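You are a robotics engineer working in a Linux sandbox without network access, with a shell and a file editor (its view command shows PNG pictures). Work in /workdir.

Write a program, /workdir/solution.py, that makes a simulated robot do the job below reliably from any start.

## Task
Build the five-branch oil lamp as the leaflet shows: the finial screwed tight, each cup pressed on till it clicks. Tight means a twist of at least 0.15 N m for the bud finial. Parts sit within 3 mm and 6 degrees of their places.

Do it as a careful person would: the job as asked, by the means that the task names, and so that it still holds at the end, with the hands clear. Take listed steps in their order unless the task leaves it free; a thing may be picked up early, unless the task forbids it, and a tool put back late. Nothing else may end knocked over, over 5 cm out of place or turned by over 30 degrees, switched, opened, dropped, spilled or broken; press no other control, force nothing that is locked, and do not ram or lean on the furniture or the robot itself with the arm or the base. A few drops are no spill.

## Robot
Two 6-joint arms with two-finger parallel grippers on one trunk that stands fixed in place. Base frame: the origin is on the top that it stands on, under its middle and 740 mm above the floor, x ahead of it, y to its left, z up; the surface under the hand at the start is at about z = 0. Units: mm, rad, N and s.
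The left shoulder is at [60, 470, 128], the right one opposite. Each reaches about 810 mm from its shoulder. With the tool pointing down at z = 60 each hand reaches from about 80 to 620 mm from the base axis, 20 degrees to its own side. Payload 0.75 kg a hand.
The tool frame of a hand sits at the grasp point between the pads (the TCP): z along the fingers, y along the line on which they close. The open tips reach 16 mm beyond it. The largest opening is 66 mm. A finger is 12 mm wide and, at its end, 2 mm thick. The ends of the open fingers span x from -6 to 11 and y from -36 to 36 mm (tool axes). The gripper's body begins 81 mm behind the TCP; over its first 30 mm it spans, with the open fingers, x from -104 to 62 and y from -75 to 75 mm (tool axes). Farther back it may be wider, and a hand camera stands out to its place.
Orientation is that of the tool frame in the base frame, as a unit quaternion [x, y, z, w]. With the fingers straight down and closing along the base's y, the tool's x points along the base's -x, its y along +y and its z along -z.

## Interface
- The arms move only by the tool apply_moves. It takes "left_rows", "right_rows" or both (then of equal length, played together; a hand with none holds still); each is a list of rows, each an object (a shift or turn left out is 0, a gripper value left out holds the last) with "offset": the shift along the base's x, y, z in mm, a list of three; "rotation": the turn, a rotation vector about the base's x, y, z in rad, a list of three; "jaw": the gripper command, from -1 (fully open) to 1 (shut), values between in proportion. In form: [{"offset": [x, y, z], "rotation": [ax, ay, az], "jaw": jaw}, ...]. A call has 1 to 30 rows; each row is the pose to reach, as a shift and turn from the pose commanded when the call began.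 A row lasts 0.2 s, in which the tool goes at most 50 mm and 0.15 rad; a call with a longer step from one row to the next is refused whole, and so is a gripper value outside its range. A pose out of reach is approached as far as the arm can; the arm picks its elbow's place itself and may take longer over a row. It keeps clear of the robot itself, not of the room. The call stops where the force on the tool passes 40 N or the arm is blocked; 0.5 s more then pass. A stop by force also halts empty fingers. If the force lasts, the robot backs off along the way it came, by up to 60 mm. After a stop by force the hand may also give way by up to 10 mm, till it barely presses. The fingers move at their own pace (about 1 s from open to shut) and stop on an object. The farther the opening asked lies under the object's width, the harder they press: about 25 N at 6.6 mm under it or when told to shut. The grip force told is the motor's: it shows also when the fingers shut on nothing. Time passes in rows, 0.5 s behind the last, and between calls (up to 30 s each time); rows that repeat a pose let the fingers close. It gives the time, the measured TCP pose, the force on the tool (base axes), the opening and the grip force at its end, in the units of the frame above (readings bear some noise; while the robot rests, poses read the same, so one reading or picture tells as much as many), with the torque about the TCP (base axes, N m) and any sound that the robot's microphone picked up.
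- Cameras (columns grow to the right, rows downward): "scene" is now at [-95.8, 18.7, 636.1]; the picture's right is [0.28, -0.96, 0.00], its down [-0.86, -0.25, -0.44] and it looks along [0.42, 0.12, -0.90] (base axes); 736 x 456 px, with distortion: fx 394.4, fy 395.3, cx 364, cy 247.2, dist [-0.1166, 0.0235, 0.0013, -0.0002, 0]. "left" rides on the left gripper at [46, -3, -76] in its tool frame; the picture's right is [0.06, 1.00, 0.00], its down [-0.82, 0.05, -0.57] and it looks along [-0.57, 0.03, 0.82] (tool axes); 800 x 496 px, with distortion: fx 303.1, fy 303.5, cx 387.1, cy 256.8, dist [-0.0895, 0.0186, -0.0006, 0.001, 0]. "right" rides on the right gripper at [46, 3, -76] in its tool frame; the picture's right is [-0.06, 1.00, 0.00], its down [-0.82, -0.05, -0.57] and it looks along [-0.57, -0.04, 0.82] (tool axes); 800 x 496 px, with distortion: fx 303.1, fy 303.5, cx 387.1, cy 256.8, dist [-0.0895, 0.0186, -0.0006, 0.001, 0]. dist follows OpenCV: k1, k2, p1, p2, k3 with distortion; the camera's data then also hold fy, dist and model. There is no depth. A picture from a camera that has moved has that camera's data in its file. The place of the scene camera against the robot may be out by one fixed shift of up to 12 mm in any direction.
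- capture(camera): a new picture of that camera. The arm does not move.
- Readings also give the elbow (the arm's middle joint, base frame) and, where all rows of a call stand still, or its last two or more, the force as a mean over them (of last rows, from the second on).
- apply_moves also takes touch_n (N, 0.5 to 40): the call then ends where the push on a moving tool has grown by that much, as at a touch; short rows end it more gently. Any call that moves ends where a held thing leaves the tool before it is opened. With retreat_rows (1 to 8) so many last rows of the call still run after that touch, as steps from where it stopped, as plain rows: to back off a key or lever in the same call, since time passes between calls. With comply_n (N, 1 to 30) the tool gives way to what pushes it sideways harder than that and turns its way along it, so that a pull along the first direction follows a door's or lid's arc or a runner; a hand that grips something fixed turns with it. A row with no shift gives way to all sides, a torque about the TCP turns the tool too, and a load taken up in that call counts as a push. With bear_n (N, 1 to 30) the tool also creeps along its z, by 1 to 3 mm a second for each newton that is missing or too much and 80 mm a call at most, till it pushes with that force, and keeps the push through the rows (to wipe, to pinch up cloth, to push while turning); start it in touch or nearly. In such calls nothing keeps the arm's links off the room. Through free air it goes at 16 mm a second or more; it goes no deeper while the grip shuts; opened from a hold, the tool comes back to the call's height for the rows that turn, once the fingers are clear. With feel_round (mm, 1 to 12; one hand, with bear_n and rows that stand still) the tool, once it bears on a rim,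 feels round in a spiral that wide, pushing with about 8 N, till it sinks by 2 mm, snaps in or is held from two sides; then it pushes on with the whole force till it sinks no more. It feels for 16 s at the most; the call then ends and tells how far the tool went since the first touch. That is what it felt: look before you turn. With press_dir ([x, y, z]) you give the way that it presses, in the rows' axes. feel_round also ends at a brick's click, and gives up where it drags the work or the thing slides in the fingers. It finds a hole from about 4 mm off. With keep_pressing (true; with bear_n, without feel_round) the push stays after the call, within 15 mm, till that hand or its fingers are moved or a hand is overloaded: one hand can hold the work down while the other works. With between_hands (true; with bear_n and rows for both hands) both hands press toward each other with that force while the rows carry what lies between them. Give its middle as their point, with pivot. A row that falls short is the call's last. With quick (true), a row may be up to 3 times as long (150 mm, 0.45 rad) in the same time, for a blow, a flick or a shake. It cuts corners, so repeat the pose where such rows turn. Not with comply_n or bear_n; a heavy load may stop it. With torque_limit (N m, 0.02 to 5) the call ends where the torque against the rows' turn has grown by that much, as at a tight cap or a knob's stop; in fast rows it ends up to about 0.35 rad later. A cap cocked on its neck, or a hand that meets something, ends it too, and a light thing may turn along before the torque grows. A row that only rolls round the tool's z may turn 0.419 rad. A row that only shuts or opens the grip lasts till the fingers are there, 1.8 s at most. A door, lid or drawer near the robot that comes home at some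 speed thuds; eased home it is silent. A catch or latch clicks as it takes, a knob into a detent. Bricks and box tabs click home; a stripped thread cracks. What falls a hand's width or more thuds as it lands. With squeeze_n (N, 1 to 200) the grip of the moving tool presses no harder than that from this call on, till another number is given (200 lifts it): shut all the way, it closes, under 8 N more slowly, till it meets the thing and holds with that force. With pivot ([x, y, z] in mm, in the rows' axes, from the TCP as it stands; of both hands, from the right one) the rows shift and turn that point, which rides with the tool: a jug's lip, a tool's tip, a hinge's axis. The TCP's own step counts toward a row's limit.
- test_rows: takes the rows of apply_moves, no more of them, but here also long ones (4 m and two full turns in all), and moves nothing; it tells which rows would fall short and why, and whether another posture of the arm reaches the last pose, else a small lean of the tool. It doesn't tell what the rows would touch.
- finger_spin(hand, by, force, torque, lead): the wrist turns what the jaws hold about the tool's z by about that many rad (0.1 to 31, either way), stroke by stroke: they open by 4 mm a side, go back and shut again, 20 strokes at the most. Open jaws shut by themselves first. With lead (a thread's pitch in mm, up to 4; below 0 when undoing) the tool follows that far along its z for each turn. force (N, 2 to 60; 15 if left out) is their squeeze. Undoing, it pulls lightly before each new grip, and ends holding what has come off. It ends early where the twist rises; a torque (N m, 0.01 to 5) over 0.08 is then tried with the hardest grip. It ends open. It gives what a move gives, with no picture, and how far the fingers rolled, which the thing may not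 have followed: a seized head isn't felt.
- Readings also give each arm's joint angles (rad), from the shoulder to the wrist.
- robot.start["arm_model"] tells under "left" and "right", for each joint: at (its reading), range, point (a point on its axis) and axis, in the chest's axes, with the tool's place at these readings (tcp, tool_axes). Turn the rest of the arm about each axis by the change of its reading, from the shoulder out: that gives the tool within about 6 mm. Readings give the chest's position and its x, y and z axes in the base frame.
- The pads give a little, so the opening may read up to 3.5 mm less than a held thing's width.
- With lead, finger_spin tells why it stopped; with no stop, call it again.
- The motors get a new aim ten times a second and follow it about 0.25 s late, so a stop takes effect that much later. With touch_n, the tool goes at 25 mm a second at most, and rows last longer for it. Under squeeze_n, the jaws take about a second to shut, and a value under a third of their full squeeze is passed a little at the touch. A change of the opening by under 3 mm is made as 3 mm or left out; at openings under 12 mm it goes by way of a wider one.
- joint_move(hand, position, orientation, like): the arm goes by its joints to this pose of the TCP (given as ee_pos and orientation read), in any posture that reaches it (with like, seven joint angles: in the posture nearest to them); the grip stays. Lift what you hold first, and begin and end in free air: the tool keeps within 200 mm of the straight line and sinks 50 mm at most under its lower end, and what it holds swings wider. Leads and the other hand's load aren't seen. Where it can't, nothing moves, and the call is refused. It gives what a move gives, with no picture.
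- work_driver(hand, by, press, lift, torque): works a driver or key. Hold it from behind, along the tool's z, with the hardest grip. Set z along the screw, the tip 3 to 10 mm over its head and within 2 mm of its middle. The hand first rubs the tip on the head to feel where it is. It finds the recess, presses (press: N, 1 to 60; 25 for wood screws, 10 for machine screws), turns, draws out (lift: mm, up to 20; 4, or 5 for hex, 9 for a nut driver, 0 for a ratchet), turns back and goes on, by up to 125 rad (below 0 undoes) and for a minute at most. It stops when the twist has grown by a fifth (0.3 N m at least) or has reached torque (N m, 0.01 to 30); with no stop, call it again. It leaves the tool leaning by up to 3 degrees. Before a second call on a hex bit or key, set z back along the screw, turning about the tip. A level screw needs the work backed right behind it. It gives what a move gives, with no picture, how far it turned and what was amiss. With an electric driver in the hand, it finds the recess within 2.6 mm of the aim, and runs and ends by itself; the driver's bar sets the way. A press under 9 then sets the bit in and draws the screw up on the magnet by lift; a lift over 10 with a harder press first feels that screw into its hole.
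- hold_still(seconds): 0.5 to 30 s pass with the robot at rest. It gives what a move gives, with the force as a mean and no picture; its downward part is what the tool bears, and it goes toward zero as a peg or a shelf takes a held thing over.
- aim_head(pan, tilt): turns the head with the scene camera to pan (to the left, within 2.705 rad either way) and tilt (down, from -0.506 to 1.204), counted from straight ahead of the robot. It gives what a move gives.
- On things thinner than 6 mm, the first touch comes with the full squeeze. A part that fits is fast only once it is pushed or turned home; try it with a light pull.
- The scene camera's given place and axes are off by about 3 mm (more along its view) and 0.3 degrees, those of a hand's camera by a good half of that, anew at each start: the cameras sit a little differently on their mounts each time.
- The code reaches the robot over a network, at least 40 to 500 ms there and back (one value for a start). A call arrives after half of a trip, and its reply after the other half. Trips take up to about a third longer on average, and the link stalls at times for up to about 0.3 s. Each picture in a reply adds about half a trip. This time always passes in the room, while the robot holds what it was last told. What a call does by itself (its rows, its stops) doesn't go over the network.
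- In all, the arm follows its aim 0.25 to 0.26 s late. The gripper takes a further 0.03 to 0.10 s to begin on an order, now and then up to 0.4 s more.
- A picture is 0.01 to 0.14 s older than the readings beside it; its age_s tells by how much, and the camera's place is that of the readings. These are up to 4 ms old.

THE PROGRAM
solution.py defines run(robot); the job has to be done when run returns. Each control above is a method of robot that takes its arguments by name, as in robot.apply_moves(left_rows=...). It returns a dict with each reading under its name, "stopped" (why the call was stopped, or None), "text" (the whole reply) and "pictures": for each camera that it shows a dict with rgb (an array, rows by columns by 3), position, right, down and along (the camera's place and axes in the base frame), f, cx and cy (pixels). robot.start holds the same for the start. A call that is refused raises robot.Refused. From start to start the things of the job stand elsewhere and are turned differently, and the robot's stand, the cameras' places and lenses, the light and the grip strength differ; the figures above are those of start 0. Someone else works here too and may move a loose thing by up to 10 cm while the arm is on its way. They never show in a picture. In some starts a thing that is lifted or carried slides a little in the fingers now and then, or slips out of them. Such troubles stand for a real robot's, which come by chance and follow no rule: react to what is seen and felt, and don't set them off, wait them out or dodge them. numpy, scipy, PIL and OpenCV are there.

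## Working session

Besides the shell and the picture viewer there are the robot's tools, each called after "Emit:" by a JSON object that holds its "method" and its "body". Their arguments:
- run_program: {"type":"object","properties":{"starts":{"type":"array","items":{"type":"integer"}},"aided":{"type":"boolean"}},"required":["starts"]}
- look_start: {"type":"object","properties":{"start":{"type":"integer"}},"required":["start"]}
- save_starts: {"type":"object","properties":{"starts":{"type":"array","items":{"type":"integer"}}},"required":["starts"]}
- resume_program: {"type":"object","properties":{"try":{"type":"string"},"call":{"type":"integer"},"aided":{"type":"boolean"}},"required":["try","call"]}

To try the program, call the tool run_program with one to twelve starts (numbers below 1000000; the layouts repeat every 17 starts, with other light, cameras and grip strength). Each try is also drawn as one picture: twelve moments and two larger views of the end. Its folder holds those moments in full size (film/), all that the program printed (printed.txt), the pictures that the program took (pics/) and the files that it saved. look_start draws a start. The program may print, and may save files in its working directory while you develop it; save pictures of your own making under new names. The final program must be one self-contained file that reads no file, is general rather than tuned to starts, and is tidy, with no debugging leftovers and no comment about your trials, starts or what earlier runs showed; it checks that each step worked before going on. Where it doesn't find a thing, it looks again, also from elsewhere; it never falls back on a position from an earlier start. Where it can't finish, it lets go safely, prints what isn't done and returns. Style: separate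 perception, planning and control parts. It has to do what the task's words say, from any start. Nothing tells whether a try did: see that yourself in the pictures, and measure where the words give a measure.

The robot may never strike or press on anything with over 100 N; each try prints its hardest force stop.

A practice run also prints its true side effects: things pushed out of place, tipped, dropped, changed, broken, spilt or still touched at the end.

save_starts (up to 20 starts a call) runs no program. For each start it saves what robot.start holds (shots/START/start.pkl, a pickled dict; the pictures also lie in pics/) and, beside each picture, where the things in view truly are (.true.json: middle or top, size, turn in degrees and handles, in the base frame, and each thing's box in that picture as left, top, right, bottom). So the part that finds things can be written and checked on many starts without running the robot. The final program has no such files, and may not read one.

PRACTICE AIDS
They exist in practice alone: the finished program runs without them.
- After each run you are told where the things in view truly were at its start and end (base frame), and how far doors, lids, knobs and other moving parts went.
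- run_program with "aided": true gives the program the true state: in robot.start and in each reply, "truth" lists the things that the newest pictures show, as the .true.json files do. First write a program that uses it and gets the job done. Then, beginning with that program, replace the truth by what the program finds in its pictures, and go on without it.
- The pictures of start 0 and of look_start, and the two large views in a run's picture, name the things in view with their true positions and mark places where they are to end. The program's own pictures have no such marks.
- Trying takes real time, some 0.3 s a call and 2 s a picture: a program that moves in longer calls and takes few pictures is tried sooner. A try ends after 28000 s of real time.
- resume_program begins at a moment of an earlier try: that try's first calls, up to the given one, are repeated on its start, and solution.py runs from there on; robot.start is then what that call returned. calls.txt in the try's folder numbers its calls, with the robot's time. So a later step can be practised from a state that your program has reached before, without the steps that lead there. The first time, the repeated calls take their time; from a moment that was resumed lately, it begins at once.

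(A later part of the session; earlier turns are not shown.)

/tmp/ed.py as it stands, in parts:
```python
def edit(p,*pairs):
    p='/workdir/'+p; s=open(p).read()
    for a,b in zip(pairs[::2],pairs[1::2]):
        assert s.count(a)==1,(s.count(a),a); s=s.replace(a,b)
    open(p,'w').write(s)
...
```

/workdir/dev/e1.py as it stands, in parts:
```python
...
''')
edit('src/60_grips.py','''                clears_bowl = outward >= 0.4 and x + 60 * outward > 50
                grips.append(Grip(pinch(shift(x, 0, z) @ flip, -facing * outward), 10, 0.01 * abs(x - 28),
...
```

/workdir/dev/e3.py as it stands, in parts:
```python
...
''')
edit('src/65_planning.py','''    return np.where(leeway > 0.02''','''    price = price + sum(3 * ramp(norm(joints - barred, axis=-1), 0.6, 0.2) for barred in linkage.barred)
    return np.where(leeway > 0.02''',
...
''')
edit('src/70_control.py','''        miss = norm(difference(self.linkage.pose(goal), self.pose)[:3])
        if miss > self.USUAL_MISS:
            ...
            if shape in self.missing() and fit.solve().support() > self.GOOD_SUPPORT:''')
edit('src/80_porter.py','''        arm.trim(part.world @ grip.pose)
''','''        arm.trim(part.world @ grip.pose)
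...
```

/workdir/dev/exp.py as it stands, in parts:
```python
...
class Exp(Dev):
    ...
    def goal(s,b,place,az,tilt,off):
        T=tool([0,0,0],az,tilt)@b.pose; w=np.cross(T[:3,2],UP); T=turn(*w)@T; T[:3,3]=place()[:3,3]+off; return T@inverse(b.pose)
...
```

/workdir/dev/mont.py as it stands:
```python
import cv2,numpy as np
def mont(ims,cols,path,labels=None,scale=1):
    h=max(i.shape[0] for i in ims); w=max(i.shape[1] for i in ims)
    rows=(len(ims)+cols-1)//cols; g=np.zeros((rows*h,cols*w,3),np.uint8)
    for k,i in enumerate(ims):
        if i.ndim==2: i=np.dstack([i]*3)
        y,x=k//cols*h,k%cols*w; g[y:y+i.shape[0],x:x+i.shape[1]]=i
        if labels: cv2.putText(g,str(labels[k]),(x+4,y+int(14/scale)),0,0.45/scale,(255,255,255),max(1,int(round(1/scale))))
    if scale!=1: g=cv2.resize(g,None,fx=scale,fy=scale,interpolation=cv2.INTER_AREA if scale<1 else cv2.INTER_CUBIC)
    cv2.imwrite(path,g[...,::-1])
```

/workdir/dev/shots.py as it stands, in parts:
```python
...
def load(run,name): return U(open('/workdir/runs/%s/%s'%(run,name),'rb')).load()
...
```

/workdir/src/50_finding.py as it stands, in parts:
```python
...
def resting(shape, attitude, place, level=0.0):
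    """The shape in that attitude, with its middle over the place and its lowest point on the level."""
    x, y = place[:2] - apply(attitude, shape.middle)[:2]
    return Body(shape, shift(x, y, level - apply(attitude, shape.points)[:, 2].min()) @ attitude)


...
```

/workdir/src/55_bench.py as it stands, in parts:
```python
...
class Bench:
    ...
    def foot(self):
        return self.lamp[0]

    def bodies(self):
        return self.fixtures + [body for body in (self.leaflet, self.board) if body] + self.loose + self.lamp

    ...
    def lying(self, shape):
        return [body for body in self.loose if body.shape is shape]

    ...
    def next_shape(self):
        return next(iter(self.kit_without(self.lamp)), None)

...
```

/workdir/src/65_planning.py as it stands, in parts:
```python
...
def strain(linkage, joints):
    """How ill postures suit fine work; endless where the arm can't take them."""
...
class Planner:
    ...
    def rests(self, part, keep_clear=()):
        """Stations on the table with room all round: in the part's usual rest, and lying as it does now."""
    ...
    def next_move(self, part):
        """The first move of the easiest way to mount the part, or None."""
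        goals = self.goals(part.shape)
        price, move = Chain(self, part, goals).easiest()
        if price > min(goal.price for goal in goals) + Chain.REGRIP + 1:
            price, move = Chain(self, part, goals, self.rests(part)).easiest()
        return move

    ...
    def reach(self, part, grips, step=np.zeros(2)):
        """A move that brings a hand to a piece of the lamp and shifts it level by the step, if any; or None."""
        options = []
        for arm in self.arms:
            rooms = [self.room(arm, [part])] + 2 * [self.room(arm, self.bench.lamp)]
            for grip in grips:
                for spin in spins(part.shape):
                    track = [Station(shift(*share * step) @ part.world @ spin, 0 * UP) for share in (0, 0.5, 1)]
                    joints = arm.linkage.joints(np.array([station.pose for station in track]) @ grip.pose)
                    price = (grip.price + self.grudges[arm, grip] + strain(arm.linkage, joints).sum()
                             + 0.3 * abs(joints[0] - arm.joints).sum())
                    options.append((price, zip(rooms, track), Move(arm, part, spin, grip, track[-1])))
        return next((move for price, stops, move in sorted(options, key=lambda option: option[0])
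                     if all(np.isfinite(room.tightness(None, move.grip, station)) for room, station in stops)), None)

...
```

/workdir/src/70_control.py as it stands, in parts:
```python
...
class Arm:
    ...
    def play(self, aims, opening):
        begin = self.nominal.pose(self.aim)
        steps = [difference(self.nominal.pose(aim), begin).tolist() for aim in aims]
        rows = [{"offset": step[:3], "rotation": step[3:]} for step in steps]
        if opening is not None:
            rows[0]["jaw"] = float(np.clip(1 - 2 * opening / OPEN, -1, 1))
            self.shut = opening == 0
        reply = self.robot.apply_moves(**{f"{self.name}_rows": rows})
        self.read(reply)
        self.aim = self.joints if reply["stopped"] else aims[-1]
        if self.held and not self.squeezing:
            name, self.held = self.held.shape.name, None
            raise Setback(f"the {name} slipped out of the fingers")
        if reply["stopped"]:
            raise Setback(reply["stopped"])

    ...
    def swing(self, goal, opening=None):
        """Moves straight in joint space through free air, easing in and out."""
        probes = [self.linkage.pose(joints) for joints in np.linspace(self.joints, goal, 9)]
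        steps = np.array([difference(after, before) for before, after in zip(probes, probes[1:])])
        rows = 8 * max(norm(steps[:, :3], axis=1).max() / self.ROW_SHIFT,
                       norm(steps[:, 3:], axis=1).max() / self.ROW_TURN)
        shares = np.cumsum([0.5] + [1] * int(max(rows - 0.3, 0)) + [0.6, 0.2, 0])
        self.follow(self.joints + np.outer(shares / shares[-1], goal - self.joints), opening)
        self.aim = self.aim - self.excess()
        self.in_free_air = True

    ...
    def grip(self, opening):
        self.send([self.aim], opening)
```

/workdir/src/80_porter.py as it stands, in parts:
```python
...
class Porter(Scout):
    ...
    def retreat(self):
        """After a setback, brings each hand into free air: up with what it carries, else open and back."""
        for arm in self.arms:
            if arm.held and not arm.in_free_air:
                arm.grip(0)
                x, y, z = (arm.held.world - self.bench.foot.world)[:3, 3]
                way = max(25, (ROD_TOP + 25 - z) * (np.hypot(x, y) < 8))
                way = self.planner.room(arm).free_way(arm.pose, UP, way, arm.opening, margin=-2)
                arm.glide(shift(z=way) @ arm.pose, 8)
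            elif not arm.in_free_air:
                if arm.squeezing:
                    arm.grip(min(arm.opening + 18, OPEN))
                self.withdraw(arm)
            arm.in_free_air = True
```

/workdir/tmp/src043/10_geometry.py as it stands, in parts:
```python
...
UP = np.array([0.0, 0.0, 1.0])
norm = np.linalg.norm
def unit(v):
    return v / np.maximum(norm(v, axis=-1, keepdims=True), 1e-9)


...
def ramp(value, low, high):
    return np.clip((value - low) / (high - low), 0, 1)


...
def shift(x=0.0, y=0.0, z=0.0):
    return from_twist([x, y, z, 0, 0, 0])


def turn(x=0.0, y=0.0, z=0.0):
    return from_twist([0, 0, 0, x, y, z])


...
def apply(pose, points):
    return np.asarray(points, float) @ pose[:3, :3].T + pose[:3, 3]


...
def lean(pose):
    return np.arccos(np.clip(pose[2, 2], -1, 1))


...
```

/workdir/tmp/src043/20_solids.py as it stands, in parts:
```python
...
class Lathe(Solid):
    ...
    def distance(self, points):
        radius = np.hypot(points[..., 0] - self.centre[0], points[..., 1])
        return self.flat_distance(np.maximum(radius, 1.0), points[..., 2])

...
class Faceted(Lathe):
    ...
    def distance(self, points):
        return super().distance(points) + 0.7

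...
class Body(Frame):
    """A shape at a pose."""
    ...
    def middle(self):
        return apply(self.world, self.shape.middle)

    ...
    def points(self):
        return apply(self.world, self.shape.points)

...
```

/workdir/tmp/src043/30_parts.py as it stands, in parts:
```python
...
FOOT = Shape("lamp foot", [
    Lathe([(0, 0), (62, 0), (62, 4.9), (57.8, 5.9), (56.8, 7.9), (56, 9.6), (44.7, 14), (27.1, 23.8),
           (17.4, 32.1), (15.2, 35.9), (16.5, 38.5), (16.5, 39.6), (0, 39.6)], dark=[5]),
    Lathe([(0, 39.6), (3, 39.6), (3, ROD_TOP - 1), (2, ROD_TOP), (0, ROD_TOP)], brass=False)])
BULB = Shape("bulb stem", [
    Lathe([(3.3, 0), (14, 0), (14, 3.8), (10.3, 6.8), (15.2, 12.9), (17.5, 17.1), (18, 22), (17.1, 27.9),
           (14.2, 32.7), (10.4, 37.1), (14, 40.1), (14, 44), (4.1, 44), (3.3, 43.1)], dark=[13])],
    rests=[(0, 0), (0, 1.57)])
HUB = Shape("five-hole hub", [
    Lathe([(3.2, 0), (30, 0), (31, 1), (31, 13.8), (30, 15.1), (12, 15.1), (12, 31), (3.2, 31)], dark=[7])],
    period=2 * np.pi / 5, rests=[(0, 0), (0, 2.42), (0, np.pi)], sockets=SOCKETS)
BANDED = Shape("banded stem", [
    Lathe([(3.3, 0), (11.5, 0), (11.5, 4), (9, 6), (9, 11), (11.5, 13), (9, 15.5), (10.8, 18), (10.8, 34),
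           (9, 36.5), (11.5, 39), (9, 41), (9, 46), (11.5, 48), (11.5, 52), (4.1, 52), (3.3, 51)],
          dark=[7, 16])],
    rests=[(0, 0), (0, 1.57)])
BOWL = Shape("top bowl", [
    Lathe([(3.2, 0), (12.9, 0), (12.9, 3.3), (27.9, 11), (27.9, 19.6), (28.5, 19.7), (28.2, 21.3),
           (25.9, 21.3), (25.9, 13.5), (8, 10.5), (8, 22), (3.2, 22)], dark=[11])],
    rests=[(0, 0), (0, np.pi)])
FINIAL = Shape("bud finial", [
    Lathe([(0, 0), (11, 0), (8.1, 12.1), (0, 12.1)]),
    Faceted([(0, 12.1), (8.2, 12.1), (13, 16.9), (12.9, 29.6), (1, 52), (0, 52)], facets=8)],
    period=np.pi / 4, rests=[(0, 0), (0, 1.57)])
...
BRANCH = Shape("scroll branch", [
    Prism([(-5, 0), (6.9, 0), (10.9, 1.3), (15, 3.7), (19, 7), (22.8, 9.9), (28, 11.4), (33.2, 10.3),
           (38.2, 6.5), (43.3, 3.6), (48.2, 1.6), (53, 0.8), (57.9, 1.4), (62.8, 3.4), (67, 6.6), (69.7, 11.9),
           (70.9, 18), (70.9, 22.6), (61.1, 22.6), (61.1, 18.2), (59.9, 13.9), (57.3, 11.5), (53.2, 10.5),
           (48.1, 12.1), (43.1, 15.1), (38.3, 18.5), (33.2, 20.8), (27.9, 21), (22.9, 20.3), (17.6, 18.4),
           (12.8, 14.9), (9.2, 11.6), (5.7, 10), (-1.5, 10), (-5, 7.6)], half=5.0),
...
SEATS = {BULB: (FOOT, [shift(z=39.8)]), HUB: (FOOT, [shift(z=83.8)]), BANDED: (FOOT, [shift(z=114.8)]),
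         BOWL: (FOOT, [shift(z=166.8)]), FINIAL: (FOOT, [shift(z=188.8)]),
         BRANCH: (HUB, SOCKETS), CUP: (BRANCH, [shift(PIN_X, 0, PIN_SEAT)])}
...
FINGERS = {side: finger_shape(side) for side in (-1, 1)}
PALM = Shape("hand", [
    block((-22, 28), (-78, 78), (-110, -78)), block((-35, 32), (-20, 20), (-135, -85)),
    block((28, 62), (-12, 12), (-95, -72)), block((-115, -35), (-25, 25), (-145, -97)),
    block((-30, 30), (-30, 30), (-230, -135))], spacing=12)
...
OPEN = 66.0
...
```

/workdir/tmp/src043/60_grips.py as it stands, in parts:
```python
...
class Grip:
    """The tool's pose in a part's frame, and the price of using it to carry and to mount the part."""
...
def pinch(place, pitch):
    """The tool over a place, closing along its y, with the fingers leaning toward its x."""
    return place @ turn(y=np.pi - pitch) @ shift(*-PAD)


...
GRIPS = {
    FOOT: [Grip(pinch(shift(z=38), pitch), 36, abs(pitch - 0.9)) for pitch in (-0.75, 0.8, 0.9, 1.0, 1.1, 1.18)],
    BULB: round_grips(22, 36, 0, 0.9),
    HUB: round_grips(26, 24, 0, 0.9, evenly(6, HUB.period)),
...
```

```bash
cd /workdir/dev; cat core.py ed.py | head -60; cat > t_g.py <<'E'
from shots import *
lamp=[Body(FOOT,np.eye(4))]+[Body(s,SEATS[s][1][0]) for s in (BULB,HUB,BANDED,BOWL,FINIAL)]
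for z,w,bs in ((50,6,lamp[:1]),(54,6,lamp[:1]),(61.8,36,lamp[:1]+lamp[2:])):
  for p in (-0.9,-0.8,-0.7,-0.6,0.6,0.7,0.8,0.9,1.0,1.1,1.2,1.3,1.4):
    g=pinch(shift(z=z),p); palm=Body(PALM,g); pts=np.concatenate([b.points for b in bs]); low=pts[(pts[:,2]<41)|(w>10)]
    print(z,p,'palm %.0f'%palm.distance(pts).min(),'low %.0f'%palm.points[:,2].min(),'fing',[round(Body(FINGERS[1],g@shift(y=o/2)).distance(low).min(),1) for o in (w,w+22)])
E
python t_g.py
```

```text
import glob,os,pickle,sys,time,json
sys.path.insert(0,'/workdir/dev')
for f in sorted(glob.glob('/workdir/src/*.py')): exec(compile(open(f).read(),f,'exec'))
from mont import mont
np.set_printoptions(precision=2,suppress=True,linewidth=170)
def overlay(view,outlines,k=2,box=None,flip=True):
    im=cv2.resize(view.rgb,None,fx=k,fy=k,interpolation=cv2.INTER_CUBIC)
    for o in outlines:
        if o.view is not view: continue
        ok=(abs(o.misses())<1)&(o.trust>0.08) if o.targets is not None else np.ones(len(o.points),bool)
        for u,g,kind in zip(o.pixels(),ok,o.kinds):
            cv2.circle(im,tuple(np.int32(((u+.5)*k-.5)*16)),18,[(0,255,255),(0,0,255),(0,255,0)][kind] if g else (255,0,0),-1,cv2.LINE_AA,4)
    if box is not None:
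        x0,y0,x1,y1=np.int32(np.maximum(box,0)*k); im=im[y0:y1,x0:x1]
    return im[::-1,::-1] if flip else im
def zoom(view,outlines,pts,size=400,pad=12,flip=True):
    u=view.project(pts); u=np.clip(u,0,view.size); c=(u.min(0)+u.max(0))/2; r=(u.max(0)-u.min(0)).max()/2+pad
    k=size/(2*r); im=cv2.warpAffine(view.rgb,np.array([[k,0,size/2-k*c[0]],[0,k,size/2-k*c[1]]]),(size,size),flags=cv2.INTER_CUBIC)
    for o in outlines:
        if o.view is not view: continue
        ok=(abs(o.misses())<1)&(o.trust>0.08) if o.targets is not None else np.ones(len(o.points),bool)
        for p,g,kind in zip(o.pixels(),ok,o.kinds):
            cv2.circle(im,tuple(np.int32(((p-c)*k+size/2)*16)),16,[(0,255,255),(0,0,255),(0,255,0)][kind] if g else (255,0,0),-1,cv2.LINE_AA,4)
    return np.ascontiguousarray(im[::-1,::-1]) if flip else im
def edit(p,*pairs):
    p='/workdir/'+p; s=open(p).read()
    for a,b in zip(pairs[::2],pairs[1::2]):
        assert s.count(a)==1,(s.count(a),a); s=s.replace(a,b)
    open(p,'w').write(s)
def method(p,name,new):
    """replace def name(...) (top level or method) by new text"""
    import re
    p='/workdir/'+p; L=open(p).read().split('\n')
    idx=[i for i,l in enumerate(L) if re.match(r'\s*def %s\('%name,l)]; assert len(idx)==1,(name,idx)
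    i=idx[0]; ind=len(L[i])-len(L[i].lstrip()); j=i+1
    while j<len(L) and (not L[j].strip() or len(L[j])-len(L[j].lstrip())>ind): j+=1
    while not L[j-1].strip(): j-=1
    new=new.strip('\n')
    L[i:j+(0 if new else 1)]=new.split('\n') if new else []; open(p,'w').write('\n'.join(L))
50 -0.9 palm 18 low 24 fing [np.float64(2.8), np.float64(2.3)]
50 -0.8 palm 11 low 40 fing [np.float64(2.7), np.float64(2.8)]
50 -0.7 palm 4 low 56 fing [np.float64(2.2), np.float64(3.4)]
50 -0.6 palm -3 low 72 fing [np.float64(2.6), np.float64(3.0)]
50 0.6 palm -18 low 84 fing [np.float64(2.6), np.float64(3.0)]
50 0.7 palm -9 low 74 fing [np.float64(2.2), np.float64(3.4)]
50 0.8 palm 1 low 64 fing [np.float64(2.7), np.float64(2.8)]
50 0.9 palm 12 low 54 fing [np.float64(2.8), np.float64(2.3)]
50 1.0 palm 24 low 44 fing [np.float64(2.9), np.float64(2.9)]
50 1.1 palm 37 low 34 fing [np.float64(3.2), np.float64(3.3)]
50 1.2 palm 41 low 24 fing [np.float64(3.6), np.float64(3.6)]
50 1.3 palm 34 low 15 fing [np.float64(3.0), np.float64(3.2)]
50 1.4 palm 29 low 5 fing [np.float64(1.3), np.float64(2.4)]
54 -0.9 palm 17 low 28 fing [np.float64(5.9), np.float64(6.1)]
54 -0.8 palm 10 low 44 fing [np.float64(5.8), np.float64(5.6)]
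54 -0.7 palm 4 low 60 fing [np.float64(5.6), np.float64(6.4)]
54 -0.6 palm -3 low 76 fing [np.float64(5.9), np.float64(6.2)]
54 0.6 palm -15 low 88 fing [np.float64(5.9), np.float64(6.2)]
54 0.7 palm -6 low 78 fing [np.float64(5.6), np.float64(6.4)]
54 0.8 palm 4 low 68 fing [np.float64(5.8), np.float64(5.6)]
54 0.9 palm 15 low 58 fing [np.float64(5.9), np.float64(6.1)]
54 1.0 palm 26 low 48 fing [np.float64(6.6), np.float64(6.7)]
54 1.1 palm 39 low 38 fing [np.float64(6.7), np.float64(6.6)]
54 1.2 palm 42 low 28 fing [np.float64(7.4), np.float64(7.4)]
54 1.3 palm 35 low 19 fing [np.float64(6.9), np.float64(7.1)]
54 1.4 palm 29 low 9 fing [np.float64(5.2), np.float64(6.0)]
61.8 -0.9 palm 12 low 36 fing [np.float64(-5.9), np.float64(1.2)]
61.8 -0.8 palm 4 low 52 fing [np.float64(-7.2), np.float64(-0.1)]
61.8 -0.7 palm -3 low 68 fing [np.float64(-7.5), np.float64(0.0)]
61.8 -0.6 palm -11 low 84 fing [np.float64(-7.6), np.float64(-0.3)]
61.8 0.6 palm -23 low 96 fing [np.float64(-7.6), np.float64(-0.3)]
61.8 0.7 palm -22 low 86 fing [np.float64(-7.5), np.float64(0.0)]
61.8 0.8 palm -11 low 76 fing [np.float64(-7.2), np.float64(-0.1)]
61.8 0.9 palm -0 low 66 fing [np.float64(-5.9), np.float64(1.2)]
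61.8 1.0 palm 12 low 56 fing [np.float64(-5.2), np.float64(1.1)]
61.8 1.1 palm 25 low 46 fing [np.float64(-3.5), np.float64(2.5)]
61.8 1.2 palm 35 low 36 fing [np.float64(-2.1), np.float64(3.0)]
61.8 1.3 palm 37 low 26 fing [np.float64(0.0), np.float64(4.3)]
61.8 1.4 palm 31 low 17 fing [np.float64(1.6), np.float64(5.5)]
```

```bash
cd /workdir; cat src/55_bench.py
```

```text
# ======================================================================================
# Perception, part 3: keeping track of the things on the table, and of the arms' errors
# ======================================================================================


class Bench:
    """What is known of the table: leaflet and board, the loose parts, and the lamp as far as it is built."""

    LEAST_SUPPORT, GOOD_SUPPORT = 0.42, 0.55
    LEAST_OUTLINE = 22  # pieces that must be in sight before a picture can tell that a thing is gone

    def __init__(self, arms=()):
        self.arms = arms
        self.mast = Body(MAST, np.eye(4))
        self.fixtures = [self.mast] + [Body(ARM_BASE, shift(x, y)) for x, y, _ in SHOULDERS.values()]
        self.leaflet = self.board = None
        self.loose, self.lamp = [], []
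        self.unfastened = {}  # mounted parts that are not yet tight or home, and the tries spent on them
        self.doubted = []  # mounted parts that want a closer look
        self.lamp_lost, self.witnesses = False, []
        self.sides = (-620.0, 620.0)  # between these the table is taken to be free of walls

    @property
    def foot(self):
        return self.lamp[0]

    def bodies(self):
        return self.fixtures + [body for body in (self.leaflet, self.board) if body] + self.loose + self.lamp

    def mounted(self, shape):
        return [body for body in self.lamp if body.shape is shape]

    def lying(self, shape):
        return [body for body in self.loose if body.shape is shape]

    @staticmethod
    def kit_without(bodies):
        shapes = list(KIT)
        for body in bodies:
            shapes.remove(body.shape)
        return shapes

    def missing(self):
        carried = [arm.held for arm in self.arms if arm.held]
        return self.kit_without(self.loose + carried + (self.lamp[1:] if self.lamp_lost else self.lamp))

    def next_shape(self):
        return next(iter(self.kit_without(self.lamp)), None)

    def mount(self, part):
        self.lamp.append(part)
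        if part.shape in (FINIAL, CUP):
            self.unfastened[part] = 0

    def unmount(self, part):
        self.lamp.remove(part)
        self.unfastened.pop(part, None)

    def respin(self, part, spin):
        """Regards a part as turned about its axis; what is stacked on it stays as it is."""
        part.pose = part.pose @ spin
        for piece in self.lamp[1:] if part.shape is FOOT else ():
            piece.pose = inverse(spin) @ piece.pose

    def free_seats(self, shape):
        bearer, poses = SEATS[shape]
        seats = [Frame(pose, body) for body in self.mounted(bearer) for pose in poses]
        return [seat for seat in seats
                if all(norm(seat.world[:3, 3] - body.world[:3, 3]) > 12 for body in self.mounted(shape))]

    def gone(self, view, bodies):
        """Whether the picture shows that the bodies, which move with the first one, are not in their place."""
        fit = Fit([view], bodies, [resting_doubt(bodies[0], 1.5, 0.02)], self.bodies()).refine()
        support = fit.support()
        fit.undo()
        return fit.length() > self.LEAST_OUTLINE and support < self.LEAST_SUPPORT

    def review(self, view):
        """Forgets what the picture shows to be gone, and looks in it for what is missing."""
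        self.leaflet = self.leaflet or Scan(view).leaflet()
        if not self.board or self.gone(view, [self.board]):
            self.board = Scan(view).board()
        self.loose = [body for body in self.loose if not self.gone(view, [body])]
        self.lamp_lost = bool(self.lamp) and (self.lamp_lost or self.gone(view, self.lamp))
        for picture in [view] + self.witnesses:
            self.find_missing(picture, [view])

    def lose(self, part, view):
        """Forgets where a part was, since a close picture doesn't show it there; that picture helps to find it."""
        self.loose = [body for body in self.loose if body is not part]
        self.lamp_lost |= part in self.lamp
        self.witnesses = [view]

    def find_missing(self, view, witnesses):
        if self.missing():
            known = [body for body in self.bodies() if not (self.lamp_lost and body in self.lamp)]
            for body in Scan(view).parts(self.missing(), known, witnesses + self.witnesses):
                if not self.gone(view, [body]):
                    self.add(body)

    def recount(self, views, adjust=None):
        """Tells the loose parts and their poses apart anew, with all the pictures as witnesses."""
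        self.loose = []
        for view in views:
            if self.missing():
                self.find_missing(view, views)
                fit = adjust() if adjust else Fit(views, self.loose, [shot.doubt(1, 0.002) for shot in views],
                                                  self.bodies()).refine()
                self.loose = [body for body in self.loose if fit.support(body) > self.GOOD_SUPPORT]

    def add(self, body):
        self.sides = min(self.sides[0], body.middle[1] - 250), max(self.sides[1], body.middle[1] + 250)
        if body.shape is not FOOT:
            self.loose.append(body)
        elif self.lamp:
            self.foot.pose = shift(*body.pose[:3, 3] - self.foot.pose[:3, 3]) @ self.foot.pose
            self.lamp_lost = False
        else:
            self.lamp.append(body)

    def find_on_lamp(self, shape, views):
        """Looks for a missing part on its free seats; a branch or cup that sits askew counts as loose."""
        for seat in self.free_seats(shape) if shape in SEATS else ():
            part = Body(shape, shift(z=2), seat)
            fit = Fit(views, [part], [part.doubt([1, 1, 4], [0.08, 0.08, 0.03])], self.bodies())
            if shape in self.missing() and fit.solve().support() > self.GOOD_SUPPORT:
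                if shape in (BRANCH, CUP) and (norm(part.pose[:3, 3]) > 3 or lean(part.pose) > 0.1):
                    part.attach(None)
                    self.loose.append(part)
                else:
                    self.mount(part)

    def locate(self, part, views):
        """Measures a part that lies about where it is known to; tells whether it is there."""
        if part in self.lamp and len(self.lamp) > 1:
            return self.locate_lamp(views, part)
        fit = Fit(views, [part], [resting_doubt(part, 3, 0.05)], self.bodies()).solve()
        if part.shape in (HUB, FINIAL) and len(views) == 1:
            spin_to_fit(part, views, self.bodies())
        doubts = [part.doubt(1, 0.01, shift(*part.middle))] + [view.doubt(0.5, 0.001) for view in views[:-1]]
        if Fit(views, [part], doubts, self.bodies()).refine().support(view=views[-1]) > self.LEAST_SUPPORT:
            return True
        fit.undo()
        return False

    def locate_held(self, part, view):
        """Measures how a part sits between the fingers, where it may have slid; tells whether it is there."""
        pads, outcomes = part.parent.world @ shift(*PAD), []
        for slide, swivel, handicap in ((0.7, 0.02, 0), (3, 0.1, 0.04), (6, 0.25, 0.08)):
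            doubt = part.doubt([slide, 0.4, slide], [0.1 * swivel + 0.01, swivel, 0.1 * swivel + 0.01], pads)
            fit = Fit([view], [part], [doubt], self.lamp).solve()
            outcomes.append((fit.support() - handicap, part.pose))
            fit.undo()
        support, part.pose = max(outcomes, key=lambda outcome: outcome[0])
        return support > self.LEAST_SUPPORT

    def track(self, part, view):
        """Follows, from one picture to the next, how a held part swivels and where the lamp stands to it."""
        Fit([view], self.lamp, [self.foot.doubt([0.7, 0.7, 0.3], 0)], [part]).refine([(2, 1.2, 1)])
        poses = [shift(*PAD) @ turn(y=angle) @ shift(*-PAD) @ part.pose for angle in (0, 0.025, -0.025, 0.05, -0.05)]
        play = 0.15, [0.01, 0.02, 0.01], part.parent.world @ shift(*PAD)
        if settle(part, poses, play, [view], self.lamp, reaches=(2, 1.2, 1)) < self.GOOD_SUPPORT:
            self.locate_held(part, view)

    def locate_lamp(self, views, piece, unrest=0.15):
        """Measures the lamp, and above all one piece of it; tells whether the lamp is there.

        Unrest is how far the cameras' places may be off against each other.
        """
        doubts = [self.foot.doubt([3, 3, 1], 0)] + [hub.doubt(0, [0, 0, 0.02]) for hub in self.mounted(HUB)]
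        coarse = Fit(views, self.lamp, doubts).solve()
        if piece.shape is HUB and not self.mounted(BRANCH):
            spin_to_fit(piece, views, self.lamp, loyalty=0.03)
        for branch in self.mounted(BRANCH):
            if branch in piece.chain():
                riders = [body for body in self.lamp if branch in body.chain()]
                settle(branch, [branch.pose] + BRANCH_SETS, PLAY[BRANCH], views, self.lamp, riders)
        doubts = [self.foot.doubt(1, 0)] + [view.doubt(unrest, 0) for view in views[:-1]]
        doubts += [body.doubt(*PLAY[body.shape]) for body in self.lamp[1:]
                   if body.shape in (HUB, BRANCH) or body is piece]
        fine = Fit(views, self.lamp, doubts).refine()
        if fine.support() > self.LEAST_SUPPORT:
            return True
        fine.undo()
        coarse.undo()
        return False

    def sits(self, part, views):
        """Whether a mounted part shows within its tolerances."""
        fit = Fit(views, [part], [part.doubt(*PLAY[part.shape])], self.bodies()).refine()
        unseen = fit.length() > self.LEAST_OUTLINE and fit.support() < self.LEAST_SUPPORT
        if unseen or norm(part.pose[:3, 3]) > MOST_SHIFT or lean(part.pose) > MOST_LEAN:
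            fit.undo()
            return False
        return True


class Survey:
    """Finds the arms' errors and the scene camera's place from pictures that show the same things."""

    CAUTION = 50  # how much less than its information a picture is trusted when the next one is searched

    def __init__(self, bench, overview):
        self.bench, self.overview = bench, overview
        self.shots, self.spreads = {}, {}

    @property
    def views(self):
        return [view for shots in self.shots.values() for view, _ in shots]

    def landmarks(self):
        return self.bench.loose + self.bench.lamp + [self.bench.board] * bool(self.bench.board)

    @staticmethod
    def doubt(linkage, shots, spread):
        """How the views move with the arm's errors; each column of the spread is one way to be off."""
        return {view: np.transpose([to_twist(inverse(view.pose) @ linkage.corrected(0.01 * way).camera(joints)) / 0.01
                                    for way in spread.T]) for view, joints in shots}

    def correct(self, arm, change):
        arm.linkage = arm.linkage.corrected(change)
        for view, joints in self.shots[arm]:
            view.pose = arm.linkage.camera(joints)

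    def add(self, arm, view):
        self.shots.setdefault(arm, []).append((view, arm.joints))
        spread = self.spreads.get(arm, np.diag(Linkage.USUAL_ERRORS))
        doubts = [self.doubt(arm.linkage, self.shots[arm][-1:], spread)]
        self.correct(arm, spread @ Fit([view], self.landmarks(), doubts, self.bench.bodies()).solve().state)
        self.adjust()

    def adjust(self):
        """Fits all pictures, things and errors at once."""
        usual, landmarks = Linkage.USUAL_ERRORS, self.landmarks()
        doubts = [self.doubt(arm.linkage, shots, np.diag(usual)) for arm, shots in self.shots.items()]
        doubts += [self.overview.doubt(8, 0.006)] + [resting_doubt(body, 15, 0.1) for body in landmarks]
        fit = Fit([self.overview] + self.views, landmarks, doubts, self.bench.bodies())
        blocks = {arm: slice(k * len(usual), (k + 1) * len(usual)) for k, arm in enumerate(self.shots)}
        for arm, block in blocks.items():
            fit.expected[block] = -arm.linkage.errors / usual
        fit.refine([(3, 2, 1.2)])
        covariance = np.linalg.inv(fit.information / self.CAUTION + np.eye(len(fit.state)))
        for arm, block in blocks.items():
            self.correct(arm, usual * fit.state[block])
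            self.spreads[arm] = usual[:, None] * np.linalg.cholesky(covariance[block, block])
        return fit

    def finish(self):
        self.bench.recount([self.overview] + self.views, self.adjust)
```

```bash
cd /workdir/dev; cp -r ../src ../tmp/src044; python - <<'E'
from ed import *
edit('src/60_grips.py','''    FOOT: [Grip(pinch(shift(z=38), pitch), 36, abs(pitch - 0.9)) for pitch in (-0.75, 0.8, 0.9, 1.0, 1.1, 1.18)],
''','''    FOOT: [Grip(pinch(shift(z=height), pitch), width, price + abs(pitch - 0.9))  # by the rod, or else by the neck
           for height, width, price in ((54, 6, 0), (38, 36, 3)) for pitch in (-0.85, 0.9, 1.0, 1.1, 1.18)],
''')
edit('src/65_planning.py','''                    joints = arm.linkage.joints(np.array([station.pose for station in track]) @ grip.pose)
                    price = (grip.price + self.grudges[arm, grip] + strain(arm.linkage, joints).sum()
''','''                    tools = np.array([station.pose for station in track]) @ grip.pose
                    joints, lengthwise = arm.linkage.joints(tools), abs(step @ tools[0, :2, 2]) / (norm(step) + 1)
                    price = (grip.price + self.grudges[arm, grip] + strain(arm.linkage, joints).sum() + 2 * lengthwise
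''')
edit('src/70_control.py','''        if self.held and not self.squeezing:
''','''        if self.held and (self.opening < self.THINNEST or "left the tool" in str(reply["stopped"])):
''','''    @property
    def squeezing(self):
        return self.shut and self.opening > self.THINNEST

''','','''"""Moves straight in joint space through free air, easing in and out."""''','''"""Moves straight in joint space through free air, easing in and out; a stretched arm goes slower."""''',
'''        shares = np.cumsum([0.5] + [1] * int(max(rows - 0.3, 0)) + [0.6, 0.2, 0])
''','''        rows *= 1 + min(ramp(min(goal[2], self.joints[2]), 1.4, 0.9), 1)
        shares = np.cumsum([0.3, 0.6] + [1] * int(max(rows - 0.7, 0)) + [0.6, 0.2, 0])
''')
edit('src/80_porter.py','''                if arm.squeezing:
                    arm.grip(min(arm.opening + 18, OPEN))''','''                if arm.shut:
                    arm.grip(min(arm.opening + 16, OPEN))''')
E
grep -n "def ramp" -A4 ../src/10_geometry.py; grep -n squeezing ../src/*; cat ../src/20_solids.py | sed -n '150,271p'
```

```text
28:def ramp(value, low, high):
29-    return np.clip((value - low) / (high - low), 0, 1)
30-
31-
32-def evenly(count, span=2 * np.pi):
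        deep = abs(points[..., 1]) - self.half
        return np.where((flat > 0) & (deep > 0), np.hypot(flat, deep), np.maximum(flat, deep))

    @staticmethod
    def raised(flat, y=0.0):
        return np.c_[flat[:, 0], np.broadcast_to(y, len(flat)), flat[:, 1]]

    def surface(self, spacing):
        flat = np.r_[self.along_sides(spacing)[0], self.outline[self.sharp & self.convex]]
        layers = np.linspace(-self.half, self.half, int(2 * self.half / spacing) + 2)
        return np.concatenate([self.raised(flat, y) for y in layers])

    def edges(self, eye, spacing):
        flat, side = self.along_sides(spacing)
        every, found = np.ones(len(side), bool), []
        for sign in (-1, 1):
            wall, face = self.raised(self.normals[side]), self.raised(0 * flat, sign)
            found.append(self.corner_edges(eye, self.raised(flat, sign * self.half),
                                           np.cross(face, wall), wall, face, every, every, 0 * side))
        count = int(np.ceil(2 * self.half / spacing))
        corner = np.repeat(np.arange(len(self.outline)), count)
        y = np.tile(((np.arange(count) + 0.5) * 2 / count - 1) * self.half, len(self.outline))
        found.append(self.corner_edges(
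            eye, self.raised(self.outline[corner], y), self.raised(0 * self.outline[corner], 1),
            self.raised(self.before[corner]), self.raised(self.normals[corner]),
            self.sharp[corner], self.convex[corner], 0 * corner))
        return found


class Hull:
    """A convex body that takes room and blocks the sight but is not looked for."""

    def __init__(self, *layers):
        """Each layer is a rectangle: (x from, x to, y from, y to, z)."""
        corners = np.array([(x, y, layer[4]) for layer in layers for x in layer[:2] for y in layer[2:4]], float)
        hull = ConvexHull(corners)
        self.planes = np.unique(hull.equations.round(6), axis=0)
        self.triangles = corners[hull.simplices]
        self.box = np.array([corners.min(0), corners.max(0)])

    def distance(self, points):
        return (points @ self.planes[:, :3].T + self.planes[:, 3]).max(-1)

    def surface(self, spacing):
        n = int(2 * norm(self.box[1] - self.box[0]) / spacing)
        shares = np.array([(i, j, n - i - j) for i in range(n + 1) for j in range(n + 1 - i)]) / n
        points = (shares @ self.triangles).reshape(-1, 3)
        points = points[np.argsort(-norm(points - self.box.mean(0), axis=1))]
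        return points[np.unique(np.round(points / spacing), axis=0, return_index=True)[1]]


def block(x, y, z):
    return Hull(*[(*x, *y, level) for level in z])


class Shape:
    """Solids, and the dark mouths of square sockets in a face that looks up.

    Period is the turn about z after which it looks the same (0: any turn). Rests are the
    turns about x and y in which it can lie on a level top, the usual one first.
    """

    SOCKET_MOUTH = 7.2

    def __init__(self, name, solids, period=0.0, rests=((0, 0),), sockets=(), spacing=5.0):
        self.name, self.solids, self.period, self.sockets = name, solids, period, sockets
        self.rests = [turn(y=y) @ turn(x=x) for x, y in rests]
        self.points = np.concatenate([solid.surface(spacing) for solid in solids])
        self.low, self.high = self.points.min(0), self.points.max(0)
        self.middle = (self.low + self.high) / 2
        self.radius = norm(self.points - self.middle, axis=1).max()

    def distance(self, points):
        return np.min([solid.distance(points) for solid in self.solids], axis=0)

    def edges(self, eye, spacing):
        found = [edges for solid in self.solids for edges in solid.edges(eye, spacing)]
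        count = int(np.ceil(1.5 * self.SOCKET_MOUTH / spacing))
        rim = np.c_[np.full(count, 0.5), np.linspace(-0.45, 0.45, count + 2)[1:-1], np.zeros(count)]
        for socket in self.sockets:
            if eye[2] > socket[2, 3]:
                for quarter in range(4):
                    side = socket @ turn(z=quarter * np.pi / 2)
                    found.append((apply(side, rim * self.SOCKET_MOUTH), np.tile(side[:3, 1], (count, 1)),
                                  np.tile(-side[:3, 0], (count, 1)), np.full(count, DARK)))
        return [np.concatenate(column) for column in zip(*found)]

    def hides(self, eye, points, margin=-0.3):
        """Which of the lines of sight from the eye to the points pass through the shape."""
        hidden = np.zeros(len(points), bool)
        rays = unit(eye - points)
        rays[rays == 0] = 1e-9
        for solid in self.solids:
            box = solid.box + [[-margin], [margin]]
            cuts = (box[:, None] - points) / rays
            near = np.maximum(cuts.min(0).max(1), 0)
            far = np.minimum(cuts.max(0).min(1), norm(eye - points, axis=1))
            hit = np.flatnonzero((far > near) & ~hidden)
            if len(hit):
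                steps = np.linspace(near[hit], far[hit], min(int((far - near)[hit].max()) + 3, 48)).T
                samples = points[hit, None] + steps[..., None] * rays[hit, None]
                hidden[hit] = solid.distance(samples).min(1) < margin
        return hidden


class Body(Frame):
    """A shape at a pose."""

    def __init__(self, shape, pose, parent=None):
        super().__init__(pose, parent)
        self.shape = shape

    @property
    def middle(self):
        return apply(self.world, self.shape.middle)

    @property
    def points(self):
        return apply(self.world, self.shape.points)

    def distance(self, points):
        return self.shape.distance(apply(inverse(self.world), points))
```

```bash
cd /workdir/dev; cat par.sh; cat > t_drop.py <<'E'
from shots import *
import re
runs=['044_start%d'%s for s in (40,44,47,49,50,51,55,58,63,65,53)]
def case(seed,want=None,rest=None):
    rng=np.random.default_rng(seed); run=runs[seed%len(runs)]
    fs=sorted(os.path.basename(f) for f in glob.glob('/workdir/runs/%s/state_*_step.pkl'%run))
    while 1:
        f=fs[rng.integers(len(fs))]; j=load(run,f)[0]; b=j.bench
        if not b.lamp: continue
        shape=b.next_shape()
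        if shape and b.lying(shape) and not any(a.held for a in j.fitter.arms) and (not want or shape.name.split()[-1] in want): break
    for a in j.fitter.arms: a.joints=a.parking; a.hand.pose=a.linkage.pose(a.joints)
    part=b.lying(shape)[0]; others=[x for x in b.bodies() if x is not part]
    k=rng.integers(len(shape.rests)) if rest is None else rest
    while 1:
        r=rng.uniform(70,200); a=rng.uniform(0,2*np.pi); p=b.foot.middle[:2]+r*np.array([np.cos(a),np.sin(a)])
        part.pose=resting(shape,turn(z=rng.uniform(0,7))@shape.rests[k],p).pose
        if min(x.distance(part.points).min() for x in others)>0: return j,part,k,r,run
if __name__=='__main__':
  for seed in range(int(os.environ.get('FROM',0))+int(sys.argv[1]),int(os.environ.get('N',60)),2):
    j,part,k,r,run=case(seed,os.environ.get('WANT'),os.environ.get('REST') and int(os.environ['REST'])); t=time.time(); out=''
    for n in range(7):
        m=j.planner.next_move(part)
        if not m:
            nb=[x for x in j.bench.loose if 0<norm(x.middle-part.middle)<100]
            m=next(filter(None,map(j.planner.move_aside,nb)),None)
            if m: out+='n'
        if not m and hasattr(j.planner,'rake'):
            m=j.planner.rake(part)
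            if m: out+='r'
        if not m: out+='X'; break
        if m.station.seat: out+='!'; break
        out+='~'; pose=m.station.pose
        if m.part.shape is not BRANCH and lean(pose)>0.01:
            rest=max((x for x in m.part.shape.rests if lean(x)<lean(pose)+0.01),key=lean); ax=unit(np.cross(pose[:3,2],UP)+1e-9)
            pose=resting(m.part.shape,turn(*ax*(lean(pose)-lean(rest)))@pose,apply(pose,m.part.shape.middle)).pose
        m.part.pose=pose
    print(seed,run[4:],part.shape.name,'rest',k,'r %.0f'%r,part.middle.round(),out,'%.0fs'%(time.time()-t),flush=True)
E
export OMP_NUM_THREADS=1 OPENBLAS_NUM_THREADS=1; (N=60 timeout 550 python t_drop.py 0 > ../tmp/d0.txt 2>&1 & N=60 timeout 550 python t_drop.py 1 > ../tmp/d1.txt 2>&1; wait); cat ../tmp/d0.txt ../tmp/d1.txt | sort -k3,6 | sed 's/  */ /g'
```

```text
#!/bin/bash
export OMP_NUM_THREADS=1 OPENBLAS_NUM_THREADS=1; cd /workdir/dev
timeout 500 python -u $1 17 18 19 20 21 22 23 24 25 > ../tmp/o1.txt 2>&1 &
timeout 500 python -u $1 26 27 28 29 30 31 32 33 > ../tmp/o2.txt 2>&1; wait; cat ../tmp/o1.txt ../tmp/o2.txt
11 start40 banded stem rest 0 r 135 [ 90. -96. 26.] ! 0s
14 start49 banded stem rest 1 r 117 [ 209. -143. 12.] ! 0s
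43 start53 banded stem rest 1 r 110 [ 413. -236. 12.] n~X 1s
38 start51 bud finial rest 0 r 102 [ 400. -200. 26.] ~! 0s
25 start49 bulb stem rest 0 r 170 [ 390. -115. 22.] ! 0s
58 start49 bulb stem rest 0 r 88 [156. -45. 22.] ! 0s
10 start53 bulb stem rest 1 r 97 [ 354. -289. 18.] ! 0s
31 start65 bulb stem rest 1 r 79 [ 417. -159. 18.] X 0s
34 start44 five-hole hub rest 0 r 133 [321. 57. 16.] ! 0s
22 start40 five-hole hub rest 1 r 96 [281. 36. 20.] n~X 2s
52 start63 five-hole hub rest 1 r 145 [117. 92. 20.] X 1s
32 start53 scroll branch rest 0 r 157 [ 500. -350. 14.] ~! 0s
36 start49 scroll branch rest 0 r 122 [ 200. -250. 14.] ~! 1s
44 start40 scroll branch rest 0 r 104 [113. 43. 14.] X 1s
53 start65 scroll branch rest 0 r 163 [150. 150. 14.] ~! 0s
12 start44 scroll branch rest 1 r 131 [406. 128. 10.] n~X 1s
18 start58 scroll branch rest 1 r 163 [100. 200. 14.] ~~! 1s
19 start63 scroll branch rest 1 r 190 [100. 250. 14.] ~~! 1s
2 start47 scroll branch rest 1 r 148 [ 300. -400. 14.] ~! 1s
23 start44 scroll branch rest 1 r 115 [200. 350. 14.] ~~! 2s
24 start47 scroll branch rest 1 r 123 [100. 250. 14.] ~~! 1s
26 start50 scroll branch rest 1 r 100 [349. 110. 10.] X 0s
1 start44 scroll branch rest 2 r 111 [100. 250. 14.] ~! 0s
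16 start51 scroll branch rest 2 r 126 [394. 40. 10.] n~X 1s
40 start58 scroll branch rest 2 r 160 [ 350. -250. 14.] ~~! 1s
56 start44 scroll branch rest 2 r 117 [100. 250. 14.] ~~! 1s
59 start50 scroll branch rest 2 r 125 [ 100. -250. 14.] ~~! 1s
6 start55 scroll branch rest 2 r 115 [ 250. -350. 14.] ~~! 1s
17 start55 scroll branch rest 3 r 91 [ 173. -172. 14.] n~X 1s
28 start55 scroll branch rest 3 r 185 [ 277. -324. 14.] X 0s
4 start50 scroll branch rest 3 r 136 [392. 49. 14.] X 0s
41 start63 scroll branch rest 3 r 180 [156. 256. 14.] X 0s
46 start47 scroll branch rest 3 r 191 [466. 200. 14.] X 0s
49 start51 scroll branch rest 3 r 121 [ 203. -116. 14.] n~n~X 1s
5 start51 scroll branch rest 3 r 175 [115. -47. 14.] X 0s
50 start55 scroll branch rest 3 r 178 [ 88. -192. 14.] X 0s
51 start58 scroll branch rest 3 r 110 [167. -26. 14.] n~X 1s
30 start63 top bowl rest 1 r 183 [177. 272. 11.] n~X 1s
9 start65 top bowl rest 1 r 107 [ 208. -194. 11.] n~X 1s
20 start65 wick cup rest 0 r 130 [386. -39. 13.] ! 0s
27 start51 wick cup rest 0 r 86 [250. 46. 13.] ! 1s
29 start58 wick cup rest 0 r 136 [ 34. -152. 13.] ! 0s
3 start49 wick cup rest 0 r 101 [ 274. -126. 13.] ! 0s
54 start53 wick cup rest 0 r 137 [250. 100. 13.] ~! 1s
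8 start63 wick cup rest 0 r 198 [179. 289. 13.] ! 0s
0 start40 wick cup rest 1 r 105 [301. 12. 17.] ! 0s
33 start40 wick cup rest 1 r 144 [320. -93. 17.] X 1s
35 start47 wick cup rest 1 r 130 [421. 50. 17.] X 1s
39 start55 wick cup rest 1 r 140 [150. 150. 13.] ~! 1s
45 start44 wick cup rest 1 r 139 [400. 0. 13.] ~! 1s
47 start49 wick cup rest 1 r 130 [345. 48. 17.] X 1s
48 start50 wick cup rest 1 r 147 [111. 57. 17.] X 1s
7 start58 wick cup rest 1 r 187 [100. 150. 17.] ~! 1s
13 start47 wick cup rest 2 r 181 [369. -66. 13.] n~n~X 2s
15 start50 wick cup rest 2 r 176 [159. 216. 13.] X 1s
21 start53 wick cup rest 2 r 149 [ 271. -348. 13.] X 1s
37 start50 wick cup rest 2 r 156 [400. 135. 13.] X 0s
42 start65 wick cup rest 2 r 127 [ 373. -228. 13.] X 0s
55 start40 wick cup rest 2 r 183 [235. 165. 13.] X 1s
57 start47 wick cup rest 2 r 131 [372. -8. 13.] X 1s
```

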